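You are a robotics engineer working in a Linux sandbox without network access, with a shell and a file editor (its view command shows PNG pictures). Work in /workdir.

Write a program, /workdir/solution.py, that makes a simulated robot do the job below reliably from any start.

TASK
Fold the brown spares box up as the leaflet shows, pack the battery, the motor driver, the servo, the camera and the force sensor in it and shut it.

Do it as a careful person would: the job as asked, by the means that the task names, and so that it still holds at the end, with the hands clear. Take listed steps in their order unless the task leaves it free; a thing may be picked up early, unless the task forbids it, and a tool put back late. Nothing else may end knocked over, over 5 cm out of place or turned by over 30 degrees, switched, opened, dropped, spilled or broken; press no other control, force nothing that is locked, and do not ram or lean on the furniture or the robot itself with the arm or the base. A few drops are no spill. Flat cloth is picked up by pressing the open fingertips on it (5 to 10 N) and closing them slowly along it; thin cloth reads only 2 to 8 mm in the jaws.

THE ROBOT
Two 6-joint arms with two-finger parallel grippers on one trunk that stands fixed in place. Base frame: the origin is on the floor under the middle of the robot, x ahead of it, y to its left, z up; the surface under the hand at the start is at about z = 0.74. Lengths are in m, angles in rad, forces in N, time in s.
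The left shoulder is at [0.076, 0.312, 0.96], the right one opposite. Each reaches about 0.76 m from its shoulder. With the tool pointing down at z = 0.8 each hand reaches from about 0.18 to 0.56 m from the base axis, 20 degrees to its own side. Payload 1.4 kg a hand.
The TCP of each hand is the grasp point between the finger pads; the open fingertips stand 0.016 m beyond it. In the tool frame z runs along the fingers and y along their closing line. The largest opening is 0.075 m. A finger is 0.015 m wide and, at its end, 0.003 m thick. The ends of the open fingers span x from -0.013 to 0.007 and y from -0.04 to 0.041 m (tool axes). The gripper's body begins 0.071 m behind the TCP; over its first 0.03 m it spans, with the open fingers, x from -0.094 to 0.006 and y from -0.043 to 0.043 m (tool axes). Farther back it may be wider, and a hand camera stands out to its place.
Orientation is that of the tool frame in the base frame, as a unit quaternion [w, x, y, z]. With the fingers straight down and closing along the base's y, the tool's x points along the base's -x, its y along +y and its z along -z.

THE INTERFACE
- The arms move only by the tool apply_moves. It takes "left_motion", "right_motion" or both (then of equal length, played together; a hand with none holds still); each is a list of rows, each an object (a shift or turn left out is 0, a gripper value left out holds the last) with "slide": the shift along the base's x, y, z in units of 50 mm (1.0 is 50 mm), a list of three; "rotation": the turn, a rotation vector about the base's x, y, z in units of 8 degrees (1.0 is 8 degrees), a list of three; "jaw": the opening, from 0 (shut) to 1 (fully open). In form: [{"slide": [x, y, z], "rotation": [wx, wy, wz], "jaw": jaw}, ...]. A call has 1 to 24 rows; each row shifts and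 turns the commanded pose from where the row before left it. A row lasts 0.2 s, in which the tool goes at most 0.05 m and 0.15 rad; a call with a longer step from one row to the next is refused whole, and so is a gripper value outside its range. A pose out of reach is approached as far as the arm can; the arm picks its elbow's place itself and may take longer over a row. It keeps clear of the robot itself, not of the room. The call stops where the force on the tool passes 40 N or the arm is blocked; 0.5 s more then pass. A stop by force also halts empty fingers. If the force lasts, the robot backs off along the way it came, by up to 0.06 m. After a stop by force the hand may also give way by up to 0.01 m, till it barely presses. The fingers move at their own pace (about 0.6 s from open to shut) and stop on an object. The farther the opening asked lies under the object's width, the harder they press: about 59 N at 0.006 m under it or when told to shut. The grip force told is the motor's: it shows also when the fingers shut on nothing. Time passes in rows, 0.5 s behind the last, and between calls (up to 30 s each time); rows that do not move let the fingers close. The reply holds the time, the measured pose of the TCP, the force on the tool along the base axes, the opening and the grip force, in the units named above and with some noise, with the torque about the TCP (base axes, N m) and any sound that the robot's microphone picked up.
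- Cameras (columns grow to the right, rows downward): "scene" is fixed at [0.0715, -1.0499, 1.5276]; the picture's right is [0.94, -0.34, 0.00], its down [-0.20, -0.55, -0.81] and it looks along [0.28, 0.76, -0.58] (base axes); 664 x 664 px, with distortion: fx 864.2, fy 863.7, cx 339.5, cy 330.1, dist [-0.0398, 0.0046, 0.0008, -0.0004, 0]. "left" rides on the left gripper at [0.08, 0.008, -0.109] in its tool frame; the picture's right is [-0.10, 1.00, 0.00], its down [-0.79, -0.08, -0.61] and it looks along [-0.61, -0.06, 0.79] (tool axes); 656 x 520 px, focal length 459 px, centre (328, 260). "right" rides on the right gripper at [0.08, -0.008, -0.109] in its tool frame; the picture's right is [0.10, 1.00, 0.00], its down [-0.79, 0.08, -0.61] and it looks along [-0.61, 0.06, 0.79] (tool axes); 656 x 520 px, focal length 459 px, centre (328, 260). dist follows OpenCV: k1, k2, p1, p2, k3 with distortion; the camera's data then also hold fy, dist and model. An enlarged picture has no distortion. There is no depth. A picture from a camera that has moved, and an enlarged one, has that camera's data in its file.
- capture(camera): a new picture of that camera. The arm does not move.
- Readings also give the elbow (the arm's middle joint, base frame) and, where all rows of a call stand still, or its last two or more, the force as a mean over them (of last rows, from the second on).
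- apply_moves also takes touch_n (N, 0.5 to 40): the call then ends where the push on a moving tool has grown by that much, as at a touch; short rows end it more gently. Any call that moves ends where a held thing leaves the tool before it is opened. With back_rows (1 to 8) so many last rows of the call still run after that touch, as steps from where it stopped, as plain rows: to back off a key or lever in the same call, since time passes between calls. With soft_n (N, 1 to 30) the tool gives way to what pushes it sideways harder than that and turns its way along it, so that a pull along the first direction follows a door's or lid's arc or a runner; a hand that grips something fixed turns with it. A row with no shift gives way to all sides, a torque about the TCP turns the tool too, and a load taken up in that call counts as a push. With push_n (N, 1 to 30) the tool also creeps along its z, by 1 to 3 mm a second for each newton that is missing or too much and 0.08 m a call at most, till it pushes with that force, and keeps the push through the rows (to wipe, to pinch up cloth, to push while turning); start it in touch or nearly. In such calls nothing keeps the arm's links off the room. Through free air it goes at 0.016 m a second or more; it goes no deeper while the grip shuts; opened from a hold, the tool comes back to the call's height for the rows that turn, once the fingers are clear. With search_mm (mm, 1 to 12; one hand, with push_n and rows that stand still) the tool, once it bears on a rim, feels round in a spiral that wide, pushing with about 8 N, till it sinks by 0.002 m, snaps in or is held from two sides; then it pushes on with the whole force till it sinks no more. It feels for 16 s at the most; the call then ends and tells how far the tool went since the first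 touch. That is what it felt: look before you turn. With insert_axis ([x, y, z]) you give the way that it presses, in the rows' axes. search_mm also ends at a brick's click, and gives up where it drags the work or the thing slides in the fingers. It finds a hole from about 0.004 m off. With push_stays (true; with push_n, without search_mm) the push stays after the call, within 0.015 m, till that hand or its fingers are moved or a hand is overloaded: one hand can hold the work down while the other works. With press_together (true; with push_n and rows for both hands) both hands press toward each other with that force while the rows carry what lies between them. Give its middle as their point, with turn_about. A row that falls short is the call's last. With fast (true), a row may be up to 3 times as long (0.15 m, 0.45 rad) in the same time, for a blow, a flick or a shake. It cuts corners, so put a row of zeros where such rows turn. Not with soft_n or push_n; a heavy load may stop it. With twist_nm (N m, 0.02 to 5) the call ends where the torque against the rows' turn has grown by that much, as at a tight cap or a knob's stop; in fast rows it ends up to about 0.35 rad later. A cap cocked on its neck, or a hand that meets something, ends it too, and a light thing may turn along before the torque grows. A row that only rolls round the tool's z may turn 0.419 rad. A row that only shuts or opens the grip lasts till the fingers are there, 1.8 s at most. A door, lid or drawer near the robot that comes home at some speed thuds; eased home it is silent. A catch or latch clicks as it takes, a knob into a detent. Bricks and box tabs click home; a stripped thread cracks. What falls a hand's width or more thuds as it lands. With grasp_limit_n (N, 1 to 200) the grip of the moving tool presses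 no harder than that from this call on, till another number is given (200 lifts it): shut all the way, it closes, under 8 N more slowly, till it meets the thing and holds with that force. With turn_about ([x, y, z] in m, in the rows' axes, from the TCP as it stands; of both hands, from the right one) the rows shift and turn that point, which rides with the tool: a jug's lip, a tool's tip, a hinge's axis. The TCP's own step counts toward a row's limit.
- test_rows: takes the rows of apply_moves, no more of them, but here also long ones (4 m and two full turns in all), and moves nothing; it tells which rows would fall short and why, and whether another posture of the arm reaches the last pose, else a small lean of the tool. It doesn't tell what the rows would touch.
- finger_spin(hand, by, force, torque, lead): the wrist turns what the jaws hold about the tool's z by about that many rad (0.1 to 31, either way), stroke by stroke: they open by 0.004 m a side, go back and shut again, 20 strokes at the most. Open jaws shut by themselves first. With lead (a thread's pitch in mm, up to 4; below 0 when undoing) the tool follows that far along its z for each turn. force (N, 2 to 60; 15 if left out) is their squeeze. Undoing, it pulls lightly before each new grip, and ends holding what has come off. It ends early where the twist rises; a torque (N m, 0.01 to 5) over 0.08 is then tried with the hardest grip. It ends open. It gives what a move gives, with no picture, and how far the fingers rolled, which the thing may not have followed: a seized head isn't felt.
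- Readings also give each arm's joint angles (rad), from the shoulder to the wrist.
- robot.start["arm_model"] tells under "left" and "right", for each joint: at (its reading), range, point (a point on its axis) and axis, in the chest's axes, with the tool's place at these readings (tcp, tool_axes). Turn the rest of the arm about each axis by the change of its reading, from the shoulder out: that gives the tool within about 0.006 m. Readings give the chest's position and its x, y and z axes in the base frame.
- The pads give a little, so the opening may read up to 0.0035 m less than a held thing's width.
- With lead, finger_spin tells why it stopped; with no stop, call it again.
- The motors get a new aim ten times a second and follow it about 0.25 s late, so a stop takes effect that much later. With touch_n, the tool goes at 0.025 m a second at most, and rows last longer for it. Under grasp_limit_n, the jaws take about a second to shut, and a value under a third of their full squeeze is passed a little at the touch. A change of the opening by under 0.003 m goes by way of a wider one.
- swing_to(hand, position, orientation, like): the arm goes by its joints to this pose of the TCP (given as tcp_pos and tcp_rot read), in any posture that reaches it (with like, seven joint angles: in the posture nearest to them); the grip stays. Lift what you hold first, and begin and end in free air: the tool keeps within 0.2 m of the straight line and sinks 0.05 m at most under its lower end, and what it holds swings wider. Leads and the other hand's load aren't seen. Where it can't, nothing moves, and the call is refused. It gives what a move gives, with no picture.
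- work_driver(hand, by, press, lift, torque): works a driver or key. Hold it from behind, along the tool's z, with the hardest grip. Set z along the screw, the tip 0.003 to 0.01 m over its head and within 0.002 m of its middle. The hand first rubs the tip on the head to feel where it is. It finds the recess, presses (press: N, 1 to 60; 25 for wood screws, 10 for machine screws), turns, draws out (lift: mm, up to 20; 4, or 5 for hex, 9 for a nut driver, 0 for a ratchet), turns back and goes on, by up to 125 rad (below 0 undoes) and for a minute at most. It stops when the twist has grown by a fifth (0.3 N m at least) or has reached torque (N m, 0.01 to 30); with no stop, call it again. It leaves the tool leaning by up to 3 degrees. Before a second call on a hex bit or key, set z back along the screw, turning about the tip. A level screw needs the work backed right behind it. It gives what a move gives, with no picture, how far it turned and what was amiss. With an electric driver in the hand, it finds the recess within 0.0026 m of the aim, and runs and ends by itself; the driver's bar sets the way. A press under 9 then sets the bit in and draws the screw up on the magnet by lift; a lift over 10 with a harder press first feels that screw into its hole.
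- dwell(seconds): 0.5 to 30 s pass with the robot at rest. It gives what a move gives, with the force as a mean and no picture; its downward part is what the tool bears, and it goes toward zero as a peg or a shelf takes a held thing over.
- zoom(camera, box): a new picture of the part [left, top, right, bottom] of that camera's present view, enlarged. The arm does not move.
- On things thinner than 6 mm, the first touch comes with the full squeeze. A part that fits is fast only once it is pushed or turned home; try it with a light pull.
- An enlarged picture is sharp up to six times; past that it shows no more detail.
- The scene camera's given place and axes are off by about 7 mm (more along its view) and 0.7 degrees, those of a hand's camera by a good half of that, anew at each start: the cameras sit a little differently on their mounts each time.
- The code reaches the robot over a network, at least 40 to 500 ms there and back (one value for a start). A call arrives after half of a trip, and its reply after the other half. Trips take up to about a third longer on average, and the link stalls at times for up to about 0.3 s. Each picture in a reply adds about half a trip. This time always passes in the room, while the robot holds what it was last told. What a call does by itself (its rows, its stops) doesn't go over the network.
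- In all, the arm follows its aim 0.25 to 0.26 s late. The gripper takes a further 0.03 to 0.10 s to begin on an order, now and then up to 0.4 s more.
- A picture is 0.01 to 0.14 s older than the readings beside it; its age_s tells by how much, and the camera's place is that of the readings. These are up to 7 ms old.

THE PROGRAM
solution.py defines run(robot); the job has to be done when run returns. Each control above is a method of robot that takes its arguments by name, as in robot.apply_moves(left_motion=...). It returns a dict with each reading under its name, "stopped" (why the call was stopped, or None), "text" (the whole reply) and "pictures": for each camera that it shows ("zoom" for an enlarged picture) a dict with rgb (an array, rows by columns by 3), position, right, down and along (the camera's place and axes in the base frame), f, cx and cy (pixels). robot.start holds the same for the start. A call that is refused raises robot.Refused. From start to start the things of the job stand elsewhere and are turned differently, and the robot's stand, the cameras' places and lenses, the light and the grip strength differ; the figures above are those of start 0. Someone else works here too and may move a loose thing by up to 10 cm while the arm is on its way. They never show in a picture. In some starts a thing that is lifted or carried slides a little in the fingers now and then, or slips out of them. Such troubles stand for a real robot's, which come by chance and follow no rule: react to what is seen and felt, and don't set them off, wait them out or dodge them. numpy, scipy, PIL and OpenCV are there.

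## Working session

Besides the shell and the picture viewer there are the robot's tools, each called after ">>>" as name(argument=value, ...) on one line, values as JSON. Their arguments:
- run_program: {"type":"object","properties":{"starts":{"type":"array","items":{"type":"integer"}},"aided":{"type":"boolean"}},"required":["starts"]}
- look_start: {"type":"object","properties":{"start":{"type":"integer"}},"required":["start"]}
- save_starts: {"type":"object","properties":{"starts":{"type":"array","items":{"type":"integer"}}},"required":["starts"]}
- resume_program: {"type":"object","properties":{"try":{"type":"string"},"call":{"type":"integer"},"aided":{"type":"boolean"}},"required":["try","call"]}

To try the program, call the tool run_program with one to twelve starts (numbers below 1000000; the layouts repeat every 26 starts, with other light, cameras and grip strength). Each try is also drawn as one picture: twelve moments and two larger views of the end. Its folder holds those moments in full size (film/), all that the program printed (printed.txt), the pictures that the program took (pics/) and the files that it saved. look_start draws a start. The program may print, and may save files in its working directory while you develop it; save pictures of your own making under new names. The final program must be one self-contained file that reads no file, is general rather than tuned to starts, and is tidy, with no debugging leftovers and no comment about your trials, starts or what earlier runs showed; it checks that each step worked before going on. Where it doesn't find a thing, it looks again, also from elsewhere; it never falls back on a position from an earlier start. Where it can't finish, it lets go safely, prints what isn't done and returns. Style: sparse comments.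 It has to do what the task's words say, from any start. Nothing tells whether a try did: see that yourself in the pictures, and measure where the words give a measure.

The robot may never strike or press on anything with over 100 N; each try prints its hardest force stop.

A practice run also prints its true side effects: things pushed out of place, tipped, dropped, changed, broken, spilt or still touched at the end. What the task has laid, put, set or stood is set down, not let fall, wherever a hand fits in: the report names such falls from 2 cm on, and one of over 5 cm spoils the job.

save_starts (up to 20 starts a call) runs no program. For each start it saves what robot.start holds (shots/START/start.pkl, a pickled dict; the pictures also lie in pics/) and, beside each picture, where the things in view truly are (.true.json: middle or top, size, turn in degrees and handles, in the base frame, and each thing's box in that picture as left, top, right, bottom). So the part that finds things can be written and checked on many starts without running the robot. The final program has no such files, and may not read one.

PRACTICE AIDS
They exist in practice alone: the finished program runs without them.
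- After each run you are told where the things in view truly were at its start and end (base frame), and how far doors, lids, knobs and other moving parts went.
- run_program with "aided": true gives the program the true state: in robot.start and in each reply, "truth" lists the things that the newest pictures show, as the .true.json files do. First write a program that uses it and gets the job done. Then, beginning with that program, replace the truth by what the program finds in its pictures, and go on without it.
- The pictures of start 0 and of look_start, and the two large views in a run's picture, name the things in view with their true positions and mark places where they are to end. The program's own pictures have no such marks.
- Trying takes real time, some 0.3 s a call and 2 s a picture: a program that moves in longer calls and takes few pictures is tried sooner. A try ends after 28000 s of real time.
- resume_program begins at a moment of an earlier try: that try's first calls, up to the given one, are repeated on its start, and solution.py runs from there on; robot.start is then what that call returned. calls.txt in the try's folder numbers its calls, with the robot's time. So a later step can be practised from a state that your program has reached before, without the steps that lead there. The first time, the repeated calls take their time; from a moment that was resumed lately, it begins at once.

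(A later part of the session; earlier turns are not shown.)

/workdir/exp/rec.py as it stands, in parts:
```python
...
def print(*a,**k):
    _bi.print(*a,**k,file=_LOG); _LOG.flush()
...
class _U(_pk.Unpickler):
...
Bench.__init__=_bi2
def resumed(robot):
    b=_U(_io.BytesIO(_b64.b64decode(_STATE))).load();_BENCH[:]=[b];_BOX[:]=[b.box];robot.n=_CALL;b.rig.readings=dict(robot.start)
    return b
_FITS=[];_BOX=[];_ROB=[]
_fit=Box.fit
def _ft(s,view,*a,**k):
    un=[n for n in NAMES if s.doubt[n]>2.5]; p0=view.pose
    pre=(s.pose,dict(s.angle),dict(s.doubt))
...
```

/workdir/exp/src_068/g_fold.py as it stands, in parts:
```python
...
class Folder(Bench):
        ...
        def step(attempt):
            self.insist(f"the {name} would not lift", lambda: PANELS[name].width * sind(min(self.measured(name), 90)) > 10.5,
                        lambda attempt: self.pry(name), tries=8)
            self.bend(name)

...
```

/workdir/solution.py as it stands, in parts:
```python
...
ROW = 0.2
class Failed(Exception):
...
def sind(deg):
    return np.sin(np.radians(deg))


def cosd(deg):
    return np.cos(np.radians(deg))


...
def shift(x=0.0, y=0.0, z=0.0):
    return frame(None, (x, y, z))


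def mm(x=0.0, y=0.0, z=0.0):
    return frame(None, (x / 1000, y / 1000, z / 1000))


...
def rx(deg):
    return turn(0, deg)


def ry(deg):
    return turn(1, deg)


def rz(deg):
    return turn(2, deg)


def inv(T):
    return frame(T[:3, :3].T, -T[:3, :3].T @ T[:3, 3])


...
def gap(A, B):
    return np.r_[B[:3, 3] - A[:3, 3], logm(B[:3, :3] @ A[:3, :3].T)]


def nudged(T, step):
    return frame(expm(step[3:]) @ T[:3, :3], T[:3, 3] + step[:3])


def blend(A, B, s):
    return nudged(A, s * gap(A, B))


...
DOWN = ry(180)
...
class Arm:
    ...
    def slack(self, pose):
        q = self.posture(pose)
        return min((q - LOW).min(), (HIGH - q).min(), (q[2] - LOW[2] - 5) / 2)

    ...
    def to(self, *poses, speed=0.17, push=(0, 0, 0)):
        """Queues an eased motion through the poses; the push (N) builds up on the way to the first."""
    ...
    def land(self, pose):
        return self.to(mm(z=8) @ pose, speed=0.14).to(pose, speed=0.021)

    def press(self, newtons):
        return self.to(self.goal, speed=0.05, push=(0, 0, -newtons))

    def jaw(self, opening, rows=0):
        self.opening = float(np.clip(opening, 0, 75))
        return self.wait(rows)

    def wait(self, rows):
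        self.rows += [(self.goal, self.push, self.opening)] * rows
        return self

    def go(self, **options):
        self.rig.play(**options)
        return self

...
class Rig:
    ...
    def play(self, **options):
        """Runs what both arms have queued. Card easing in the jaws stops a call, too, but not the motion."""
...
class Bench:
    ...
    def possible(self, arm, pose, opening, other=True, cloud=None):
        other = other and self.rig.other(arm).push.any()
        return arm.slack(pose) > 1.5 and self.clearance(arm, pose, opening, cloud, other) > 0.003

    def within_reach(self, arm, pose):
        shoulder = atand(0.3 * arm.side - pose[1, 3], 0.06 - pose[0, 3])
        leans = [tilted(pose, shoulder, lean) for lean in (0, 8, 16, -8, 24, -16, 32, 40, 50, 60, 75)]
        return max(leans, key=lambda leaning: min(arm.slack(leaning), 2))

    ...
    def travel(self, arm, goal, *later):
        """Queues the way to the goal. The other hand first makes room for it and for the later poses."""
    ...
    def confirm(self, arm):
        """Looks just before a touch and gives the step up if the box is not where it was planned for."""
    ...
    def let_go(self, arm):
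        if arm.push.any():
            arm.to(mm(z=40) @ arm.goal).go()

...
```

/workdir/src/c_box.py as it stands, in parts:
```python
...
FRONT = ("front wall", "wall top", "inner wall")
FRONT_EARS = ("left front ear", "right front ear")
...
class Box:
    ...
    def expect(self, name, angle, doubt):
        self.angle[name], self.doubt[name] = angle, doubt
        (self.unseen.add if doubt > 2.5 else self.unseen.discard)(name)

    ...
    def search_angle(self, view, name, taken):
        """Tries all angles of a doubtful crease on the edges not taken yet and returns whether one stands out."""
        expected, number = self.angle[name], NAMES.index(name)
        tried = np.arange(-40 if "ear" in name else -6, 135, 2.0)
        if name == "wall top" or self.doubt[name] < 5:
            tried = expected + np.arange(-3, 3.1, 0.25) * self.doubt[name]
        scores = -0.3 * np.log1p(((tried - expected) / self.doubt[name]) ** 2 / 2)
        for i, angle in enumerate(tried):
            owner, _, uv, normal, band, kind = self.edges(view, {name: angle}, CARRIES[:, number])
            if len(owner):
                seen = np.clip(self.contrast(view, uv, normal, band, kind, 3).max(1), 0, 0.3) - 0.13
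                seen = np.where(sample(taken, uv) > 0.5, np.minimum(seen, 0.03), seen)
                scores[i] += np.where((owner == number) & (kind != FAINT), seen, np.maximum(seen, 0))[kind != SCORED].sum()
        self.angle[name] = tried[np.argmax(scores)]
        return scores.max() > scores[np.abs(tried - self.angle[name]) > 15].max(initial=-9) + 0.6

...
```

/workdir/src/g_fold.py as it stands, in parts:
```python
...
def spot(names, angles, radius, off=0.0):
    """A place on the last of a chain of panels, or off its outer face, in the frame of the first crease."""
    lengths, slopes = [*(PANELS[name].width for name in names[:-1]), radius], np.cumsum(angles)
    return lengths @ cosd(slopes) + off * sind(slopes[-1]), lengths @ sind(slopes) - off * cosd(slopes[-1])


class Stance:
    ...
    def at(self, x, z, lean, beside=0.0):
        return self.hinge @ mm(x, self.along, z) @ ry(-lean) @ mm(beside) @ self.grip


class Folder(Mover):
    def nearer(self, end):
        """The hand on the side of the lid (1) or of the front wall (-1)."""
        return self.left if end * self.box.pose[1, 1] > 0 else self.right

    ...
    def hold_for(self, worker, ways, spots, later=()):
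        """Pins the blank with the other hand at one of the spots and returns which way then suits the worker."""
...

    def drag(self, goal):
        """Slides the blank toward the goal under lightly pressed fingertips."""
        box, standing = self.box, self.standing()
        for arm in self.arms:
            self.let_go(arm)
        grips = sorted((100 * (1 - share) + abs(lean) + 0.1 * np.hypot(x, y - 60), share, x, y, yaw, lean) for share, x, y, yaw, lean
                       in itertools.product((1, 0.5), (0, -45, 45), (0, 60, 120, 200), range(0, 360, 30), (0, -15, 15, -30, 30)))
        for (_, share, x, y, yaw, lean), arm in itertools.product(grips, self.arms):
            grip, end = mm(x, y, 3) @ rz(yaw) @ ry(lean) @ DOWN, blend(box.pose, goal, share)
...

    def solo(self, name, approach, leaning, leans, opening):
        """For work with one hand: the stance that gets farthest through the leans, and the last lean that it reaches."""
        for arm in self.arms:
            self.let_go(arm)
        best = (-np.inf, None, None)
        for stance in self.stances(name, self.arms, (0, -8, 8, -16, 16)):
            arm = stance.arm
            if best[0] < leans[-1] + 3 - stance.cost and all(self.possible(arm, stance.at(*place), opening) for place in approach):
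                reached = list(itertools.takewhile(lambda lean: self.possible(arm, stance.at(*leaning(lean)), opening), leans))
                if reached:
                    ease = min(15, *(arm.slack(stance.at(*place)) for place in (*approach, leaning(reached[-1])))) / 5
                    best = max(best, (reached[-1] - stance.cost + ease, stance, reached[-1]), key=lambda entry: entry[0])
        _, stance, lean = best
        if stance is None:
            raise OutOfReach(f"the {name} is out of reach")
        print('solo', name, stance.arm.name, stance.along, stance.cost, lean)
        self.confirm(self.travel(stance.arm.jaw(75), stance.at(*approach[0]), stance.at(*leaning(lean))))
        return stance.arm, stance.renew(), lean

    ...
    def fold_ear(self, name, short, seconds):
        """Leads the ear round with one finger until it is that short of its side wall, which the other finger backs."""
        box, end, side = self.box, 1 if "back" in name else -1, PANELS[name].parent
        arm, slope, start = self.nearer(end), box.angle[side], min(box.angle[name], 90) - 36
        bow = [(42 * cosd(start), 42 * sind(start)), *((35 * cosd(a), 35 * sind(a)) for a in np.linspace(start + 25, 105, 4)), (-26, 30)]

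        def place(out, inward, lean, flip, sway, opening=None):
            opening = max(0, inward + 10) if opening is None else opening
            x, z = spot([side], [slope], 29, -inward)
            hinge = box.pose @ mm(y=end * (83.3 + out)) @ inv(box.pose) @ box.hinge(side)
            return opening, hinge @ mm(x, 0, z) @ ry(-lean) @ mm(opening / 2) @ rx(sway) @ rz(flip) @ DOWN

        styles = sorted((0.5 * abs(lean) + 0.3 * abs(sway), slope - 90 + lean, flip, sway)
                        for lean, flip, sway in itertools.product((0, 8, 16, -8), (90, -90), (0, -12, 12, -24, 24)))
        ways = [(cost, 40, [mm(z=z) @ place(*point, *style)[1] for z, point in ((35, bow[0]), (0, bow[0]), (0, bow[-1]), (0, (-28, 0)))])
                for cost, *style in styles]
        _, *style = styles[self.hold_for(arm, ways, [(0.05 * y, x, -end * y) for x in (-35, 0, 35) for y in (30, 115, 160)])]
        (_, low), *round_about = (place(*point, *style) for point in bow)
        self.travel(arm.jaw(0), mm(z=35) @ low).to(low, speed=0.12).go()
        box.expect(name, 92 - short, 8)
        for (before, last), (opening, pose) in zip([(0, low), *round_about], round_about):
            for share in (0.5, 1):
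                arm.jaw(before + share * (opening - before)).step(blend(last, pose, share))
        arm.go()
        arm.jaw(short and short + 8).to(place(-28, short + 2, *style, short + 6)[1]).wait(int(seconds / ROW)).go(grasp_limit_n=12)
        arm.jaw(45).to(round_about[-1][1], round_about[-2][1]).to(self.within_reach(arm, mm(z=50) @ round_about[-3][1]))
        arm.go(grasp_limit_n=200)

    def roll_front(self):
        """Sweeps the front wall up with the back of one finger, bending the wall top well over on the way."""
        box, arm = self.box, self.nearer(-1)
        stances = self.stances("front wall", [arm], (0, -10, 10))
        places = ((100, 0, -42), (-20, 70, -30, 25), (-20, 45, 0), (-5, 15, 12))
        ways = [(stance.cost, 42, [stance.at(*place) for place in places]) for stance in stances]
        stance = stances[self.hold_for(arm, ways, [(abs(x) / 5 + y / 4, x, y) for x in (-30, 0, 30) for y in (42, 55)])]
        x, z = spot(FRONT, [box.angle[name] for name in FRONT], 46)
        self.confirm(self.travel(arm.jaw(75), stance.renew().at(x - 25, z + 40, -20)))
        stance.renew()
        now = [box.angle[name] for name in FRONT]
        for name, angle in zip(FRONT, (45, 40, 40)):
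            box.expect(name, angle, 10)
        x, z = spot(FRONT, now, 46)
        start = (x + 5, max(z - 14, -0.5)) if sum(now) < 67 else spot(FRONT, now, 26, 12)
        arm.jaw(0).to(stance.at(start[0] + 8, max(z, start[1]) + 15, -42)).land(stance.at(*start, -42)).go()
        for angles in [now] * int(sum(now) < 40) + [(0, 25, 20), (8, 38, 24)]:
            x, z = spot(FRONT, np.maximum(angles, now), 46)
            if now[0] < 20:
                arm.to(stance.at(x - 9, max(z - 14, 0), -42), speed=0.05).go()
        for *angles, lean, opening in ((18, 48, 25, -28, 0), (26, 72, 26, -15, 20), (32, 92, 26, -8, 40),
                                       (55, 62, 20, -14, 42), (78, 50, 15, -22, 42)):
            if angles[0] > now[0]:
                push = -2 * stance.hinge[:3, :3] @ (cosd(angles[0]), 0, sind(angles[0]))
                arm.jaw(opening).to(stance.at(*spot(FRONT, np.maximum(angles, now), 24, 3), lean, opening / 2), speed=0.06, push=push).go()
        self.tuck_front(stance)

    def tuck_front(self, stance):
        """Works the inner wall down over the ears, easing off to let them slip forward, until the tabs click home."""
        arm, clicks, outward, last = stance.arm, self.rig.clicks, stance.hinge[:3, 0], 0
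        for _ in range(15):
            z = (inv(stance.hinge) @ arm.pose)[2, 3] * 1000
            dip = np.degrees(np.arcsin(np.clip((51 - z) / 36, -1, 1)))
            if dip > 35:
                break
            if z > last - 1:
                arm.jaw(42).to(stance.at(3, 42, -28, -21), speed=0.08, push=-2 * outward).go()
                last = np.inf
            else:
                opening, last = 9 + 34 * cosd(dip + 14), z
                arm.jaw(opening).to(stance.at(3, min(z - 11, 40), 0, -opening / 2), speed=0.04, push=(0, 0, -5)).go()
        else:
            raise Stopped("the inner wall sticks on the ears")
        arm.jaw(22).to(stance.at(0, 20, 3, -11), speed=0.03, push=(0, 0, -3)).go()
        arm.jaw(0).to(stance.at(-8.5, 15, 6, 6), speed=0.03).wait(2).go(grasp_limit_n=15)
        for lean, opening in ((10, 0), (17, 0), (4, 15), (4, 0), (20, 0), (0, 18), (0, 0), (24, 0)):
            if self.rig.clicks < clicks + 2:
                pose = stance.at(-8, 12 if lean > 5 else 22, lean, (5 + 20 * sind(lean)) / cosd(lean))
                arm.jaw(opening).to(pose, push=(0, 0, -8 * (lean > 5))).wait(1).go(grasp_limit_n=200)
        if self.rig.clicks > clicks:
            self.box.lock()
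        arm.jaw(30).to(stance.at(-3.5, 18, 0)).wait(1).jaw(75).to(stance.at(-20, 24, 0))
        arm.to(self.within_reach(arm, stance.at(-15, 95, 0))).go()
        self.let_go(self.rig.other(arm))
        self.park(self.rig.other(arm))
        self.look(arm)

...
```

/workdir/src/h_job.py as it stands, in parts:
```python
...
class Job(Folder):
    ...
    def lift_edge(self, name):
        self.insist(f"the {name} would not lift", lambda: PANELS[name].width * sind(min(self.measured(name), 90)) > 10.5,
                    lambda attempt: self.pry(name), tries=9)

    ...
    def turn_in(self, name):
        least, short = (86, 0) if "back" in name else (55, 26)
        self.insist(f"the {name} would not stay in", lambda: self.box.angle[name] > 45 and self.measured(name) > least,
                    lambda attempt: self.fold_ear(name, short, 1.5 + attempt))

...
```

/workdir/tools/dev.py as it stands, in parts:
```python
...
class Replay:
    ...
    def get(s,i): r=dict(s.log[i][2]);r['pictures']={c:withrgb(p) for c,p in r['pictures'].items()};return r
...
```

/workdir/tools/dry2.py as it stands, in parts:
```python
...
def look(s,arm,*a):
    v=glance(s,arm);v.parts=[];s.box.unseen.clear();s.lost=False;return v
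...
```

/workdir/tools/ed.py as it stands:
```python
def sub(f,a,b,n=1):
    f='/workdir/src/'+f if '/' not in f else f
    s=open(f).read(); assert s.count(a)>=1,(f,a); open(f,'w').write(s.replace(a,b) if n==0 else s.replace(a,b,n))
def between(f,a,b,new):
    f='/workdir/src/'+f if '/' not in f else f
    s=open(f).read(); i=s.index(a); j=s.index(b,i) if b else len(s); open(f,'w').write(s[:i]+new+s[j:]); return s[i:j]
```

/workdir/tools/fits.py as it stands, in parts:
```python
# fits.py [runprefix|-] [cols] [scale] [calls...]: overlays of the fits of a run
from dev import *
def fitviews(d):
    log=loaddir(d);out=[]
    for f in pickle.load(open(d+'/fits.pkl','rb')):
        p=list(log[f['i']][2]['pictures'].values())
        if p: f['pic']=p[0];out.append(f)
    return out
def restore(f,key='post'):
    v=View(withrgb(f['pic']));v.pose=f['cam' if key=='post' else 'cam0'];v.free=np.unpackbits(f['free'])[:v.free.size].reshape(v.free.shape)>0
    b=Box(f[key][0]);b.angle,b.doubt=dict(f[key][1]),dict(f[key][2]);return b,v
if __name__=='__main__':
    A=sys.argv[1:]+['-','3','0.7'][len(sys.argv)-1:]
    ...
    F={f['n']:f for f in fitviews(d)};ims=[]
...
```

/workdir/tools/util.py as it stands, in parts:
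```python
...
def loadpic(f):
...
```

```bash
cd /workdir && cat > mk <<'E'
#!/bin/bash
# mk NAME [RUNDIRPREFIX:CALL ...]
cat src/[a-y]_*.py exp/$1.py exp/rec.py > solution.py
shift
[ -n "$1" ] && python3 - "$@" <<'P' >> solution.py
import pickle,glob,base64,sys
out=[]
for a in sys.argv[1:]:
    r,c=a.split(':');c=int(c);d=glob.glob(f'runs/{r}')[0]
    S=pickle.load(open(d+'/states.pkl','rb'));L=pickle.load(open(d+'/log.pkl','rb'))
    out.append((a,c,base64.b64encode(S[c])))
print('_SAVED=',out)
P
python3 -m py_compile solution.py
E
./py - <<'E'
from ed import *
between('exp/rec.py',"def resumed(robot):","_FITS=[]",'''def resumed(robot):
    global TAG
    B=[(a,c,_U(_io.BytesIO(_b64.b64decode(s))).load()) for a,c,s in _SAVED]
    TAG,c,b=min(B,key=lambda e:sum(np.abs(np.subtract(e[2].rig.readings[k],robot.start[k])).sum() for k in('left_tcp_pos','right_tcp_pos')))
    _BENCH[:]=[b];_BOX[:]=[b.box];robot.n=c;b.rig.readings=dict(robot.start);print('resumed',TAG)
    return b
''')
f='src/g_fold.py'
between(f,"    def drag(self, goal):","    def solo(",'''    def drag_grip(self, arm, end, places):
        standing = self.standing()
        for _, x, y, yaw, lean in sorted((abs(lean) + 0.1 * np.hypot(x, y - places[0]), x, y, yaw, lean) for x, y, yaw, lean
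                                         in itertools.product((0, -45, 45), places, range(0, 360, 30), (0, -15, 15, -30, 30))):
            grip = mm(x, y, 3) @ rz(yaw) @ ry(lean) @ DOWN
            poses = [mm(z=z) @ pose @ grip for pose in (self.box.pose, end) for z in (0, 40)]
            if all(arm.slack(pose) > 6 and self.possible(arm, pose, 75) for pose in poses) and self.possible(arm, poses[0], 85, cloud=standing):
                return grip
        return None

    def drag(self, goal):
        """Slides the blank toward the goal under lightly pressed fingertips; turning it takes both hands."""
        box, off = self.box, gap(self.box.pose, goal)
        for arm in self.arms:
            self.let_go(arm)
        teams = [{self.nearer(1): (240, 275, 210), self.nearer(-1): (-45, -20)}] * int(abs(off[5]) > 0.07)
        for team, share in itertools.product(teams + [{arm: (60, 0, 120, 200)} for arm in self.arms], (1, 0.5)):
            end = nudged(box.pose, share * off * (1, 1, 0, 0, 0, len(team) - 1))
            grips = {arm: self.drag_grip(arm, end, places) for arm, places in team.items()}
            if all(grip is not None for grip in grips.values()):
                break
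        else:
            raise Failed("the blank is out of reach")
        for arm, grip in grips.items():
            self.confirm(self.travel(arm.jaw(75), mm(z=40) @ box.pose @ grip, end @ grip))
            arm.land(box.pose @ grip).press(7).go()
        self.lost = True
        aims = {arm: end @ inv(box.pose) @ arm.pose for arm in team}
        for _ in range(3):
            for arm, grip in grips.items():
                lag = gap(arm.pose, aims[arm])[:2]
                arm.to(end @ grip, speed=0.08, push=arm.push + np.r_[200 * lag / max(1, np.linalg.norm(lag) / 0.012), 0])
            self.rig.play()
            lags = np.array([gap(arm.pose, aims[arm])[:2] for arm in team])
            box.pose = shift(*-lags.mean(0)) @ end
            if np.abs(lags).max() < 0.006:
                break
        for arm in team:
            here = shift(*gap(arm.goal, arm.pose)[:2]) @ arm.goal
            arm.to(here).to(self.within_reach(arm, mm(z=90) @ here))
        self.look(arm, 0.03, 8)

''')
between(f,"        arm, slope, start = self.nearer(end)","    def roll_front",'''        arm, slope, start = self.nearer(end), box.angle[side], min(box.angle[name], 90) - 36
        bow = [(7 + 38 * cosd(a), 42 * sind(a)) for a in (start, *np.linspace(start + 25, 110, 5))] + [(-26, 33, 1)]

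        def place(lean, flip, sway, out, inward, backing=9):
            opening = max(0, inward + backing)
            x, z = spot([side], [slope], 28, -inward)
            hinge = box.pose @ mm(y=end * (83.3 + out)) @ inv(box.pose) @ box.hinge(side)
            return opening, hinge @ mm(x, 0, z) @ ry(max(0, out) / 4 - lean) @ mm(opening / 2) @ rx(sway) @ rz(flip) @ DOWN

        styles = sorted((0.5 * abs(lean) + 0.3 * abs(sway), slope - 90 + lean, flip, sway)
                        for lean, flip, sway in itertools.product((0, 8, 16, 24, -8), (90, -90), (0, -12, 12, -24, 24)))
        ways = [(cost, 40, [mm(z=z) @ place(*style, *point)[1] for z, point in ((35, bow[0]), (0, bow[0]), (0, bow[-1]), (0, (-28, 0)))])
                for cost, *style in styles]
        _, *style = styles[self.hold_for(arm, ways, [(0.05 * y, x, -end * y) for x in (-35, 0, 35) for y in (30, 115, 160)])]
        (_, low), *round_about = (place(*style, *point) for point in bow)
        self.travel(arm.jaw(0), mm(z=35) @ low).to(low, speed=0.12).go()
        box.expect(name, 92 - short, 8)
        for (before, last), (opening, pose) in zip([(0, low), *round_about], round_about):
            for share in (0.5, 1):
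                arm.jaw(before + share * (opening - before)).step(blend(last, pose, share))
            if globals().get('SLOW'): arm.go()
        arm.go()
        arm.jaw(short and short + 6).to(place(*style, -28, short + 6, 0)[1]).wait(int(seconds / ROW)).go(grasp_limit_n=12)
        arm.jaw(50).to(round_about[-1][1], round_about[-2][1]).to(self.within_reach(arm, mm(z=50) @ round_about[-3][1]))
        arm.go(grasp_limit_n=200)

''')
between(f,"        for *angles, lean, opening in ((18, 48","        self.tuck_front(stance)",'''        for *angles, lean, opening in ((18, 48, 25, -28, 0), (28, 68, 26, -15, 20), (40, 78, 26, -8, 40), (56, 76, 24, -14, 48)):
            if angles[0] > min(now[0], 50):
                push = -3 * stance.hinge[:3, :3] @ (cosd(angles[0]), 0, sind(angles[0]))
                arm.jaw(opening).to(stance.at(*spot(FRONT, np.maximum(angles, now), 30, 3), lean, opening / 2), speed=0.06, push=push).go()
        arm.to(stance.at(22, 38, -34, -24), speed=0.06, push=-2 * stance.hinge[:3, 0])
''')
sub(f,"arm.jaw(42).to(stance.at(3, 42, -28, -21), speed=0.08, push=-2 * outward).go()","arm.jaw(47).to(stance.at(3, 40, -40, -23.5), speed=0.08, push=-2 * outward).go()")
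sub(f,"pose = stance.at(-8, 12 if lean > 5 else 22, lean, (5 + 20 * sind(lean)) / cosd(lean))","pose = self.within_reach(arm, stance.at(-8, 12 if lean > 5 else 22, lean, (5 + 20 * sind(lean)) / cosd(lean)))")
sub('src/c_box.py','''tried = np.arange(-40 if "ear" in name else -6, 135, 2.0)''','''tried = np.arange(-40 if "ear" in name else -6, 70 if name == "inner wall" else 135, 2.0)''')
E
cat tools/ed.py; grep -n "def solo\|def roll_front\|self.tuck_front" src/g_fold.py
(./py tools/dry2.py all 3 1 2>&1 | grep -v '^solo\|^pick\|^packed\|^held' | cut -c1-250)
```

```text
def sub(f,a,b,n=1):
    f='/workdir/src/'+f if '/' not in f else f
    s=open(f).read(); assert s.count(a)>=1,(f,a); open(f,'w').write(s.replace(a,b) if n==0 else s.replace(a,b,n))
def between(f,a,b,new):
    f='/workdir/src/'+f if '/' not in f else f
    s=open(f).read(); i=s.index(a); j=s.index(b,i) if b else len(s); open(f,'w').write(s[:i]+new+s[j:]); return s[i:j]
117:    def solo(self, name, approach, leaning, leans, opening):
237:    def roll_front(self):
262:        self.tuck_front(stance)
=== layout 3
site [377.0165  30.    ] [-56.087   41.3715  89.0777   5.0271  88.9082] [ 425.  280.  615.  308.  366. -368.  355. -260.  669.  179.]
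room [0.021 0.041 0.089 0.005 0.089] [[0.53, 0.4], [0.62, 0.31], [0.37, -0.37], [0.36, -0.26], [0.67, 0.18]] 20.6
hold 12 417 0.049 4.0 75
hold 11 417 0.063 7.199999999999999 None
hold 12 284 0.044 4.0 75
hold 12 285 0.049 4.0 75
hold 2 166 0.034 3.34 75
hold 3 24 0.041 3.34 75
[[35.0, 36.0, 0], [2.0, -28.0, 90], [-40.0, 35.0, 180], [50.0, -27.0, -90], [-48.0, -26.0, 90]]
sim 474 106 68 cpu 30 plan 0.8
=== layout 1
site [395.  80.] [-1.0441 89.0539 24.0851 -2.6679 23.5597] [ 515.  478.  658.  487.  411. -229.  488. -173.  635.  397.]
room [-0.001  0.089  0.024 -0.003  0.024] [[0.52, 0.48], [0.66, 0.49], [0.41, -0.23], [0.49, -0.17], [0.64, 0.4]] 4.6000000000000005
hold 12 415 0.044 0.0 75
hold 3 415 0.069 15.2 None
hold 12 245 0.061 7.6 75
hold 12 246 0.042 0.0 75
hold 2 169 0.029 3.34 75
hold 3 24 0.037 3.34 75
[[35.0, 36.0, 0], [2.0, -28.0, 90], [-40.0, 31.0, 180], [50.0, -27.0, -90], [-48.0, -26.0, 180]]
sim 453 110 68 cpu 30 plan 0.4
```

```bash
cd /workdir && cat > exp/rest.py <<'E'
WATCH=0;SLOW=1
_Job=Job
def Job(robot):
    global Job
    Job=_Job
    return resumed(robot)
E
./mk rest 070_start10:132 070_start7:176 070_start4:185 070_start5:23
```

```text
(no output)
```

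>>> resume_program(try="070_start10", call=132, aided=true)

```text
start 10: the program ran to its end; ended at 302 s after 0 calls; force stops 1, the hardest at 40 N; side effects: none; picture: runs/071_start10/film.png
truly, at the start (base frame, m): brown spares box middle [0.488, -0.067, 0.741], turned -10.0 degrees; battery middle [0.377, 0.331, 0.749], turned 14.0 degrees; motor driver middle [0.647, 0.394, 0.749], turned -5.0 degrees; servo middle [0.356, -0.32, 0.75], turned -7.0 degrees; camera middle [0.499, -0.322, 0.75], turned -155.0 degrees; force sensor middle [0.727, 0.311, 0.749], turned 101.0 degrees; brown spares box inner wall middle [0.461, -0.23, 0.741], turned to 0.0 degrees (shut 90.0, open 0.0); brown spares box left front ear middle [0.355, -0.159, 0.741], turned to -0.0 degrees (shut 90.0, open 0.0); brown spares box wall top middle [0.465, -0.203, 0.741], turned to -0.0 degrees (shut 90.0, open 0.0); brown spares box front wall middle [0.47, -0.176, 0.741], turned to -0.0 degrees (shut 90.0, open 0.0)
truly, at the end (base frame, m): brown spares box middle [0.391, 0.028, 0.741], turned -2.0 degrees; battery middle [0.38, 0.46, 0.749], turned 0.0 degrees; brown spares box inside top [0.391, 0.03, 0.743], turned -2.0 degrees; motor driver middle [0.647, 0.394, 0.749], turned -5.0 degrees; servo middle [0.356, -0.32, 0.75], turned -7.0 degrees; camera middle [0.499, -0.322, 0.75], turned -155.0 degrees; force sensor middle [0.727, 0.311, 0.749], turned 101.0 degrees; brown spares box left side middle [0.294, 0.031, 0.765], turned to 76.8 degrees (shut 90.0, open 0.0); brown spares box left back ear middle [0.298, 0.141, 0.765], turned to 0.2 degrees (shut 90.0, open 0.0); brown spares box left front ear middle [0.291, -0.081, 0.765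], turned to -0.1 degrees (shut 90.0, open 0.0); brown spares box back wall middle [0.395, 0.139, 0.742], turned to 0.1 degrees (shut 90.0, open 0.0); brown spares box front wall middle [0.388, -0.083, 0.742], turned to 0.3 degrees (shut 90.0, open 0.0); brown spares box wall top middle [0.387, -0.11, 0.742], turned to -0.0 degrees (shut 90.0, open 0.0); brown spares box right side middle [0.49, 0.025, 0.765], turned to 73.8 degrees (shut 90.0, open 0.0); brown spares box inner wall middle [0.386, -0.137, 0.742], turned to -0.0 degrees (shut 90.0, open 0.0); brown spares box right back ear middle [0.493, 0.135, 0.764], turned to -0.1 degrees (shut 90.0, open 0.0)
truly, parts that move: brown spares box inner wall turns from 90 (shut) to 0 (open) degrees: 0 at the start, 0 to 0 on the way, -0 at the end; brown spares box left front ear turns from 90 (shut) to 0 (open) degrees: -0 at the start, -0.1 to -0 on the way, -0.1 at the end; brown spares box wall top turns from 90 (shut) to 0 (open) degrees: -0 at the start, -0 to -0 on the way, -0 at the end; brown spares box front wall turns from 90 (shut) to 0 (open) degrees: -0 at the start, -0 to 0.3 on the way, 0.3 at the end; brown spares box left lid wing turns from 90 (shut) to 0 (open) degrees: 0 at the start, 0 to 0.3 on the way, 0.3 at the end; brown spares box left back ear turns from 90 (shut) to 0 (open) degrees: 0 at the start, 0 to 0.4 on the way, 0.2 at the end; brown spares box left side turns from 90 (shut) to 0 (open) degrees: 0 at the start, 0 to 130.8 on the way, 76.8 at the end; brown spares box lid flap turns from 90 (shut) to 0 (open) degrees: 0 at the start, 0 to 0 on the way, 0 at the end
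```

```bash
cd /workdir; ls runs | tail -3; ./lg 071 1000 | cut -c1-150 | grep -v ',200 d\|,43 d' | head -150
```

```text
070_start5
070_start7
071_start10
resumed 070_start10:132
Traceback (most recent call last):
  File "solution.py", line 2010, in run
    try: _run(R)
         ~~~~^^^
  File "solution.py", line 1916, in run
    steps[0][1]()
    ~~~~~~~~~~~^^
  File "solution.py", line 1871, in prepare
    self.survey()
    ~~~~~~~~~~~^^
  File "solution.py", line 1184, in survey
    views = [View(self.rig.robot.start["pictures"]["scene"]), *self.overlook(*LOOKOUTS[0])]
                  ~~~~~~~~~~~~~~~~~~~~~~~~~~~~~~~~^^^^^^^^^
KeyError: 'scene'
```

```bash
cd /workdir && cat > exp/rest.py <<'E'
WATCH=0;SLOW=1
def run(robot):
    b=resumed(robot)
    for name in FRONT_EARS: b.turn_in(name)
    b.lift_edge('inner wall')
    b.roll_front()
E
./mk rest 070_start10:132
```

```text
(no output)
```

>>> resume_program(try="070_start10", call=132, aided=true)

```text
start 10: the program ran to its end; ended at 481 s after 88 calls; force stops 0; side effects: none; picture: runs/072_start10/film.png
truly, at the start (base frame, m): brown spares box middle [0.488, -0.067, 0.741], turned -10.0 degrees; battery middle [0.377, 0.331, 0.749], turned 14.0 degrees; motor driver middle [0.647, 0.394, 0.749], turned -5.0 degrees; servo middle [0.356, -0.32, 0.75], turned -7.0 degrees; camera middle [0.499, -0.322, 0.75], turned -155.0 degrees; force sensor middle [0.727, 0.311, 0.749], turned 101.0 degrees; brown spares box inner wall middle [0.461, -0.23, 0.741], turned to 0.0 degrees (shut 90.0, open 0.0); brown spares box left front ear middle [0.355, -0.159, 0.741], turned to -0.0 degrees (shut 90.0, open 0.0); brown spares box wall top middle [0.465, -0.203, 0.741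], turned to -0.0 degrees (shut 90.0, open 0.0); brown spares box front wall middle [0.47, -0.176, 0.741], turned to -0.0 degrees (shut 90.0, open 0.0)
truly, at the end (base frame, m): brown spares box middle [0.375, 0.022, 0.741], turned 3.0 degrees; battery middle [0.38, 0.46, 0.749], turned 0.0 degrees; brown spares box inside top [0.375, 0.024, 0.743], turned 3.0 degrees; motor driver middle [0.647, 0.394, 0.749], turned -5.0 degrees; servo middle [0.356, -0.32, 0.75], turned -7.0 degrees; camera middle [0.499, -0.322, 0.75], turned -155.0 degrees; force sensor middle [0.727, 0.311, 0.749], turned 101.0 degrees; brown spares box wall top middle [0.379, -0.061, 0.79], turned to 80.1 degrees (shut 90.0, open 0.0); brown spares box inner wall middle [0.379, -0.058, 0.767], turned to 98.9 degrees (shut 90.0, open 0.0); brown spares box front wall middle [0.379, -0.065, 0.766], turned to 89.5 degrees (shut 90.0, open 0.0); brown spares box right front ear middle [0.484, -0.048, 0.776], turned to 104.7 degrees (shut 90.0, open 0.0); brown spares box left side middle [0.283, 0.017, 0.766], turned to 88.8 degrees (shut 90.0, open 0.0); brown spares box right side middle [0.489, 0.028, 0.749], turned to 18.2 degrees (shut 90.0, open 0.0); brown spares box back wall middle [0.369, 0.133, 0.741], turned to 0.0 degrees (shut 90.0, open 0.0); brown spares box left back ear middle [0.277, 0.127, 0.765], turned to 0.2 degrees (shut 90.0, open 0.0); brown spares box lid flap middle [0.357, 0.339, 0.742], turned to 0.0 degrees (shut 90.0, open 0.0)
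truly, parts that move: brown spares box inner wall turns from 90 (shut) to 0 (open) degrees: 0 at the start, -0.3 to 99.1 on the way, 98.9 at the end; brown spares box left front ear turns from 90 (shut) to 0 (open) degrees: -0 at the start, -0.1 to 144.2 on the way, 89.6 at the end; brown spares box wall top turns from 90 (shut) to 0 (open) degrees: -0 at the start, -0 to 95.5 on the way, 80.1 at the end; brown spares box front wall turns from 90 (shut) to 0 (open) degrees: -0 at the start, -2.9 to 94.8 on the way, 89.5 at the end; brown spares box left side turns from 90 (shut) to 0 (open) degrees: 76.8 at the start, 72.7 to 101 on the way, 88.8 at the end; brown spares box left back ear turns from 90 (shut) to 0 (open) degrees: 0.2 at the start, 0.2 to 0.2 on the way, 0.2 at the end; brown spares box back wall turns from 90 (shut) to 0 (open) degrees: 0.1 at the start, 0 to 0.8 on the way, 0 at the end; brown spares box right side turns from 90 (shut) to 0 (open) degrees: 73.8 at the start, 17.7 to 79.7 on the way, 18.2 at the end
```

```bash
cd /workdir; ./lg 072 1000 | cut -c1-150 | grep -v ',200 d\|,43 d' | head -150
```

```text
resumed 070_start10:132
hold 12 410 0.053 0.0 75
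  #135 fit 116/140 box 403,30,-1.7 cam 0,-0,-0,5,-1,0 ls=71~6(77) lfe=-8~8(-0) lbe=-2~2(0)
#136 t316 l 35,30,3 d -2,-1,-0 F -1,4,23 w74.8 | box 391,28,-2
#137 t321 r -125,-118,23 d -1,-0,-0 F 0,-3,1 w0.0 | box 391,28,-2
#138 t322 r -110,-126,26 d -1,0,-1 F -1,-0,-1 w0.0 | box 391,28,-2
#139 t323 r -96,-127,27 d -4,0,-1 F -3,-1,0 w19.1 | box 392,28,-2 ls=87 lfe=12
#140 t324 r -86,-117,28 d -12,-10,-1 F -7,-5,5 w39.0 | box 392,28,-2 ls=97 lfe=22 fw=-1
#141 t325 r -81,-98,30 d -21,-27,-1 F -7,-10,1 w49.7 | box 393,27,-1/tilt1 ls=101 fw=-3 wt=2
#142 t327 r -82,-77,32 d -22,-42,5 F -6,-12,3 w48.7 | box 393,27,-1/tilt1 ls=100 iw=1
#143 t328 r -81,-57,32 d -22,-53,8 F -5,-14,5 w33.9 | box 393,27,-2 ls=95 lfe=24 fw=-0 wt=0
#143 t328 | box 393,27,-2
#144 t331 r -81,-55,32 d -22,-51,8 F -2,-11,5 w32.7 | box 393,28,-2 lfe=25
#145 t333 r -81,-98,80 d -1,0,-1 F 2,3,-1 w49.8 | box 393,27,-2 ls=77 lfe=9 fw=1
#146 t336 r -83,-163,112 d -0,-1,-0 F 2,2,0 w74.8 | box 393,27,-2
  #147 fit 237/309 box 405,24,-1.7 cam -0,0,1,-7,-11,0 ls=76~1(77) lfe=9~1(9) lbe=-16~1(0)
hold 12 410 0.063 0.0 None
#148 t344 r -117,-124,24 d 0,1,-0 F -0,-1,2 w0.0 | box 393,27,-2
#149 t346 r -103,-128,27 d -1,-1,-1 F 0,-1,-0 w8.0 | box 393,27,-2
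#150 t347 r -93,-124,27 d -4,-4,-1 F -3,-2,0 w27.5 | box 393,27,-2 ls=85 lfe=24
#151 t348 r -85,-113,29 d -2,-5,-1 F -2,-4,2 w42.6 | box 393,27,-2 ls=88 lfe=56
#152 t349 r -82,-96,31 d -1,-5,0 F -3,-3,2 w50.5 | box 393,27,-2 lfe=86
#153 t350 r -84,-77,32 d 0,-6,1 F -2,-2,2 w48.6 | box 393,27,-2 ls=90 lfe=113
#154 t351 r -83,-57,33 d 1,-6,1 F -0,-4,1 w34.2 | box 393,27,-2 ls=84 lfe=139
#154 t351 | box 393,27,-2
#155 t355 r -83,-55,33 d -0,-4,0 F -2,-3,1 w31.6 | box 393,27,-2 ls=82 lfe=144
#156 t358 r -82,-96,81 d -0,2,-1 F -0,0,-1 w49.4 | box 393,27,-2 ls=73 lfe=82
#157 t360 r -102,-156,110 d 2,-1,-1 F 1,3,-1 w74.7 | box 393,27,-2
  #158 fit 189/220 box 402,24,-1.9 cam 0,-0,-0,-2,3,-0 lfe=82~1(82) lbe=20~1(0)
hold 3 420 0.037 15.2 None
#160 t371 r 124,-121,21 d 0,-0,1 F -0,0,1 w0.0 | box 393,26,-2
#161 t372 r 108,-128,26 d 1,-1,-3 F 6,1,-2 w0.0 | box 393,26,-2
#162 t374 r 98,-126,30 d 2,-1,-3 F 4,0,-3 w22.9 | box 393,26,-2 rs=77 rfe=18
#163 t375 r 90,-115,34 d 1,-2,-4 F 5,-0,-1 w40.9 | box 393,26,-2 rs=78 rfe=46
#164 t376 r 85,-97,38 d -0,-2,-3 F 2,-0,-1 w50.5 | box 393,26,-2 rs=76 rfe=72
#165 t377 r 86,-77,39 d -1,-2,-3 F 2,-1,-1 w48.2 | box 393,26,-2 rs=74 rfe=99
#166 t379 r 85,-57,38 d 0,-3,0 F -3,-3,1 w33.1 | box 393,26,-2 rs=79 rfe=131
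#166 t379 | box 393,26,-2
#167 t382 r 85,-55,37 d 0,-2,-0 F -4,-2,1 w31.9 | box 393,26,-2 rfe=136
#168 t384 r 85,-97,88 d -2,-0,-4 F 1,0,-2 w49.7 | box 393,26,-2 rs=73 rfe=76
#169 t390 r 9,-122,111 d -1,0,-2 F -1,-0,-0 w74.6 | box 393,26,-2
  #170 fit 174/202 box 400,27,-1.3 cam 0,0,-2,1,1,-0 rfe=75~1(76) lbe=-2~8(0)
solo inner wall right -14 2.84 38
#173 t400 r -14,-155,30 d -1,0,-1 F 2,2,-2 w74.6 | box 393,27,-1
  #174 fit 92/109 box 403,27,-1.8 cam 0,0,-2,-3,-0,-0 lbe=-2~8
#175 t403 r -14,-155,2 d -1,-2,-2 F 1,2,19 w74.5 | box 393,27,-1
#176 t404 r -14,-155,2 d -2,-1,-2 F -1,-3,18 w65.5 | box 393,24,-1 fw=-0
#177 t406 r -14,-146,17 d -2,-2,-1 F 4,6,17 w44.3 | box 392,26,-1 wt=12 iw=-0
#178 t410 r -14,-155,37 d -1,-0,-0 F 3,2,-0 w75.0 | box 392,27,-2
#178 t410 | box 392,27,-2
  #179 fit 86/96 box 402,26,-1.7 cam 0,0,-1,-5,2,-0 wt=0~0(12) iw=13~1(-0) lbe=-2~8
solo inner wall right -14 2.84 38
#180 t412 r -14,-155,30 d -1,-1,-0 F -0,1,0 w75.0 | box 392,27,-2
  #181 fit 98/111 box 402,26,-1.8 cam 0,-0,-1,-6,-1,-0 wt=0~0(12) iw=13~1(-0) lbe=-2~8
#182 t416 r -14,-155,2 d -1,-2,-1 F -0,1,21 w74.7 | box 392,27,-2
#183 t417 r -14,-155,2 d -2,-0,-1 F 2,-2,22 w64.4 | box 392,24,-2
#184 t419 r -14,-147,17 d -2,-3,1 F -1,-1,17 w47.4 | box 392,29,-2 wt=42 iw=13
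#185 t422 r -14,-155,37 d -1,0,-1 F 3,3,0 w74.7 | box 391,31,-1 wt=15 iw=4
#185 t422 | box 391,31,-1
  #186 fit 89/99 box 401,30,-1.4 cam 0,0,-1,-5,1,-0 wt=0~0(15) iw=19~1(4) lbe=-2~8
hold 3 280 0.038 3.34 75
  #188 fit 132/141 box 400,31,-1.4 cam -0,-0,-1,4,1,-0 wt=0~0(15) iw=19~1(4) lbe=-1~1(0)
#189 t430 l 0,42,3 d 6,-1,1 F 4,4,21 w74.8 | box 380,20,3 rs=24 rbe=-2
#190 t433 r -14,-160,57 d 0,-0,0 F -3,-0,1 w74.7 | box 380,20,3
  #191 fit 186/207 box 389,20,2.8 cam 0,0,-2,-1,-3,-0 wt=0~0(15) iw=19~1(4) rs=24~1(23) rfe=74~1(75) rbe=2~4(-2) ls=75~1 lfe=84~1(81) lbe=0~10(0)
#192 t437 r -14,-190,3 d -1,-1,1 F -3,-0,1 w0.0 | box 379,20,3 rs=22
#193 t439 r -14,-176,3 d -1,-1,-1 F -1,-2,0 w0.0 | box 379,20,3
#194 t440 r -14,-164,23 d -1,-3,-2 F 4,-4,-2 w0.0 | box 379,20,3 fw=3 wt=29 iw=9
#195 t441 r -14,-146,42 d -1,-5,-5 F 3,-3,-2 w0.0 | box 379,20,3 fw=11 wt=39 iw=13
#196 t443 r -14,-137,53 d -1,-4,-3 F 5,-3,-2 w0.0 | box 379,20,3 fw=21 wt=42
#197 t444 r -14,-124,55 d -2,-6,-0 F -3,-6,2 w19.7 | box 379,20,3 fw=33 wt=60 rs=21 iw=16
#198 t445 r -14,-117,56 d -1,-5,1 F -0,-5,4 w39.4 | box 379,20,3 fw=44 wt=74 rfe=80
#199 t446 r -14,-106,56 d -2,-4,0 F 1,-3,3 w48.2 | box 378,20,3 lfe=87 fw=60 wt=75 iw=15 rfe=98
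#200 t448 r -14,-71,57 d -1,-1,2 F -4,-2,1 w47.2 | box 378,20,3 lfe=101 fw=85 wt=56 iw=10 rfe=106
#201 t450 r -14,-68,41 d -4,1,13 F 6,-3,23 w43.2 | box 378,19,3 ls=79 lfe=117 fw=95 wt=51 iw=26 rfe=121
#202 t452 r -14,-68,41 d -3,3,12 F 4,-3,23 w42.3 | box 378,19,3 ls=80 wt=53 rs=20 iw=28 rfe=124
#203 t454 r -14,-71,57 d -1,1,1 F 2,-0,0 w47.6 | box 378,19,3 ls=78 lfe=99 fw=88 wt=49 iw=14 rfe=108
#204 t455 r -14,-68,41 d -1,-1,11 F 2,-5,22 w42.9 | box 378,19,3 ls=81 lfe=104 fw=92 wt=40 iw=48 rfe=126
#205 t457 r -14,-69,41 d -2,0,9 F 4,-3,18 w42.2 | box 378,19,3 ls=82 wt=45 iw=47 rfe=129
#206 t457 r -14,-69,39 d -2,1,10 F 4,-4,20 w42.2 | box 378,19,3 wt=48 rfe=130
#207 t460 r -14,-71,57 d -1,-1,-0 F -3,-1,-1 w47.2 | box 377,19,3 ls=80 lfe=90 fw=85 wt=46 iw=27 rfe=107
#208 t461 r -14,-68,41 d -1,-1,8 F 0,-4,15 w42.1 | box 377,19,3 ls=82 lfe=97 fw=91 wt=43 iw=52 rfe=131
#209 t463 r -14,-69,39 d -1,0,1 F -0,-1,5 w41.1 | box 377,19,3 ls=86 lfe=95 wt=62 rfe=147
#210 t464 r -14,-71,29 d -0,1,0 F -0,0,5 w36.7 | box 377,19,3 ls=88 lfe=94 wt=77 rs=19 rfe=144
   !! 211 ['stopped in row 2 (right hand): the held thing left the tool; the commanded pose is now the measured one']
#211 t465 r -14,-76,21 d -2,-2,4 F 5,4,1 w25.4 | box 377,19,3 ls=90 lfe=90 fw=88 wt=93 rs=18 iw=59 rfe=124
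#212 t466 r -14,-84,17 d -2,5,7 F -1,-2,9 w20.6 | box 377,19,3 fw=90 wt=96 iw=62
#213 t468 r -14,-87,15 d -3,9,7 F 1,-8,21 w19.4 | box 377,19,3 lfe=92 wt=89 iw=71 rfe=122
#214 t470 r -14,-89,17 d -3,11,6 F 3,-8,20 w21.8 | box 377,19,3 wt=87 iw=73
   !! 215 ['heard: click, click', 'stopped in row 4 (right hand): the held thing left the tool; the commanded pose is now the measured one']
#216 t472 r -14,-85,24 d 1,-0,-2 F 5,3,-1 w15.3 | box 377,19,3 lfe=90 fw=90 wt=80 iw=99 rfe=105
#217 t475 r -14,-71,96 d -0,0,-4 F -1,1,-2 w74.8 | box 376,19,3
  #220 fit 133/165 box 382,21,2.9 cam 0,0,-2,-3,1,-0 rs=90~0(18) rfe=90~0(105) rbe=-4~1 lbe=0~10(0)
```

```bash
cd /workdir && ./lg 072 1000 | grep -A3 '^hold 3 280'; ./py - <<'E'
from dev import *
L=pickle.load(open('/workdir/runs/072_start10/log.pkl','rb'))
for i in (187-132,189-132):
    n,kw,r=L[i]
    p=np.array(L[i-2][2]['left_tcp_pos']) if 'left_tcp_pos' in L[i-2][2] else None
    print(n,p,r['left_tcp_pos'],r['left_tcp_rot'],r['right_tcp_pos'],r['right_tcp_rot'],[k for k in kw])
    print((p+np.cumsum([np.array(x['slide'])*.05 for x in kw['left_motion']],0)).round(3).tolist())
    print([(t['name'][17:],t.get('now')) for t in r['truth']])
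E
./py tools/fits.py 072 3 0.7 186 188 191
```

```text
hold 3 280 0.038 3.34 75
#187 t428 l 0,42,43 d -1,1,-1 F -3,1,1 w74.8 | box 391,31,-1
  #188 fit 132/141 box 400,31,-1.4 cam -0,-0,-1,4,1,-0 wt=0~0(15) iw=19~1(4) lbe=-1~1(0)
#189 t430 l 0,42,3 d 6,-1,1 F 4,4,21 w74.8 | box 380,20,3 rs=24 rbe=-2
apply_moves [0.2923 0.3641 0.9551] [0.3969, 0.0805, 0.7943] [-0.241, -0.483, 0.836, -0.101] [0.3729, -0.1324, 0.7899] [0.047, 0.039, 0.998, -0.022] ['left_motion']
[[0.297, 0.359, 0.952], [0.307, 0.348, 0.946], [0.321, 0.33, 0.936], [0.338, 0.305, 0.924], [0.356, 0.273, 0.907], [0.372, 0.24, 0.89], [0.384, 0.207, 0.872], [0.393, 0.173, 0.854], [0.399, 0.14, 0.834], [0.401, 0.114, 0.819], [0.401, 0.096, 0.807], [0.401, 0.084, 0.798], [0.4, 0.078, 0.794]]
[('', None), ('', None), ('inside', None), ('', None), ('', None), ('', None), ('inner wall', 4.1), ('wall top', 15.0), ('front wall', -1.0), ('back wall', 0.1), ('left front ear', 81.1), ('right side', 72.9), ('left side', 72.7), ('right back ear', -0.1), ('left back ear', 0.2), ('lid', 0.1)]
apply_moves [0.3969 0.0805 0.7943] [0.4036, 0.0793, 0.7568] [-0.24, -0.489, 0.831, -0.116] [0.3729, -0.1324, 0.7899] [0.048, 0.039, 0.998, -0.022] ['left_motion']
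[[0.397, 0.08, 0.789], [0.397, 0.08, 0.779], [0.397, 0.081, 0.769], [0.397, 0.081, 0.764], [0.397, 0.081, 0.76], [0.396, 0.081, 0.756], [0.397, 0.083, 0.75], [0.397, 0.089, 0.74], [0.397, 0.092, 0.735]]
[('', None), ('', None), ('inside', None), ('', None), ('', None), ('', None), ('inner wall', 4.1), ('wall top', 15.1), ('back wall', 0.2), ('front wall', -0.0), ('left front ear', 81.1), ('right back ear', -1.7), ('right side', 23.6), ('right front ear', 75.1), ('left back ear', 0.2), ('left side', 72.7)]
```

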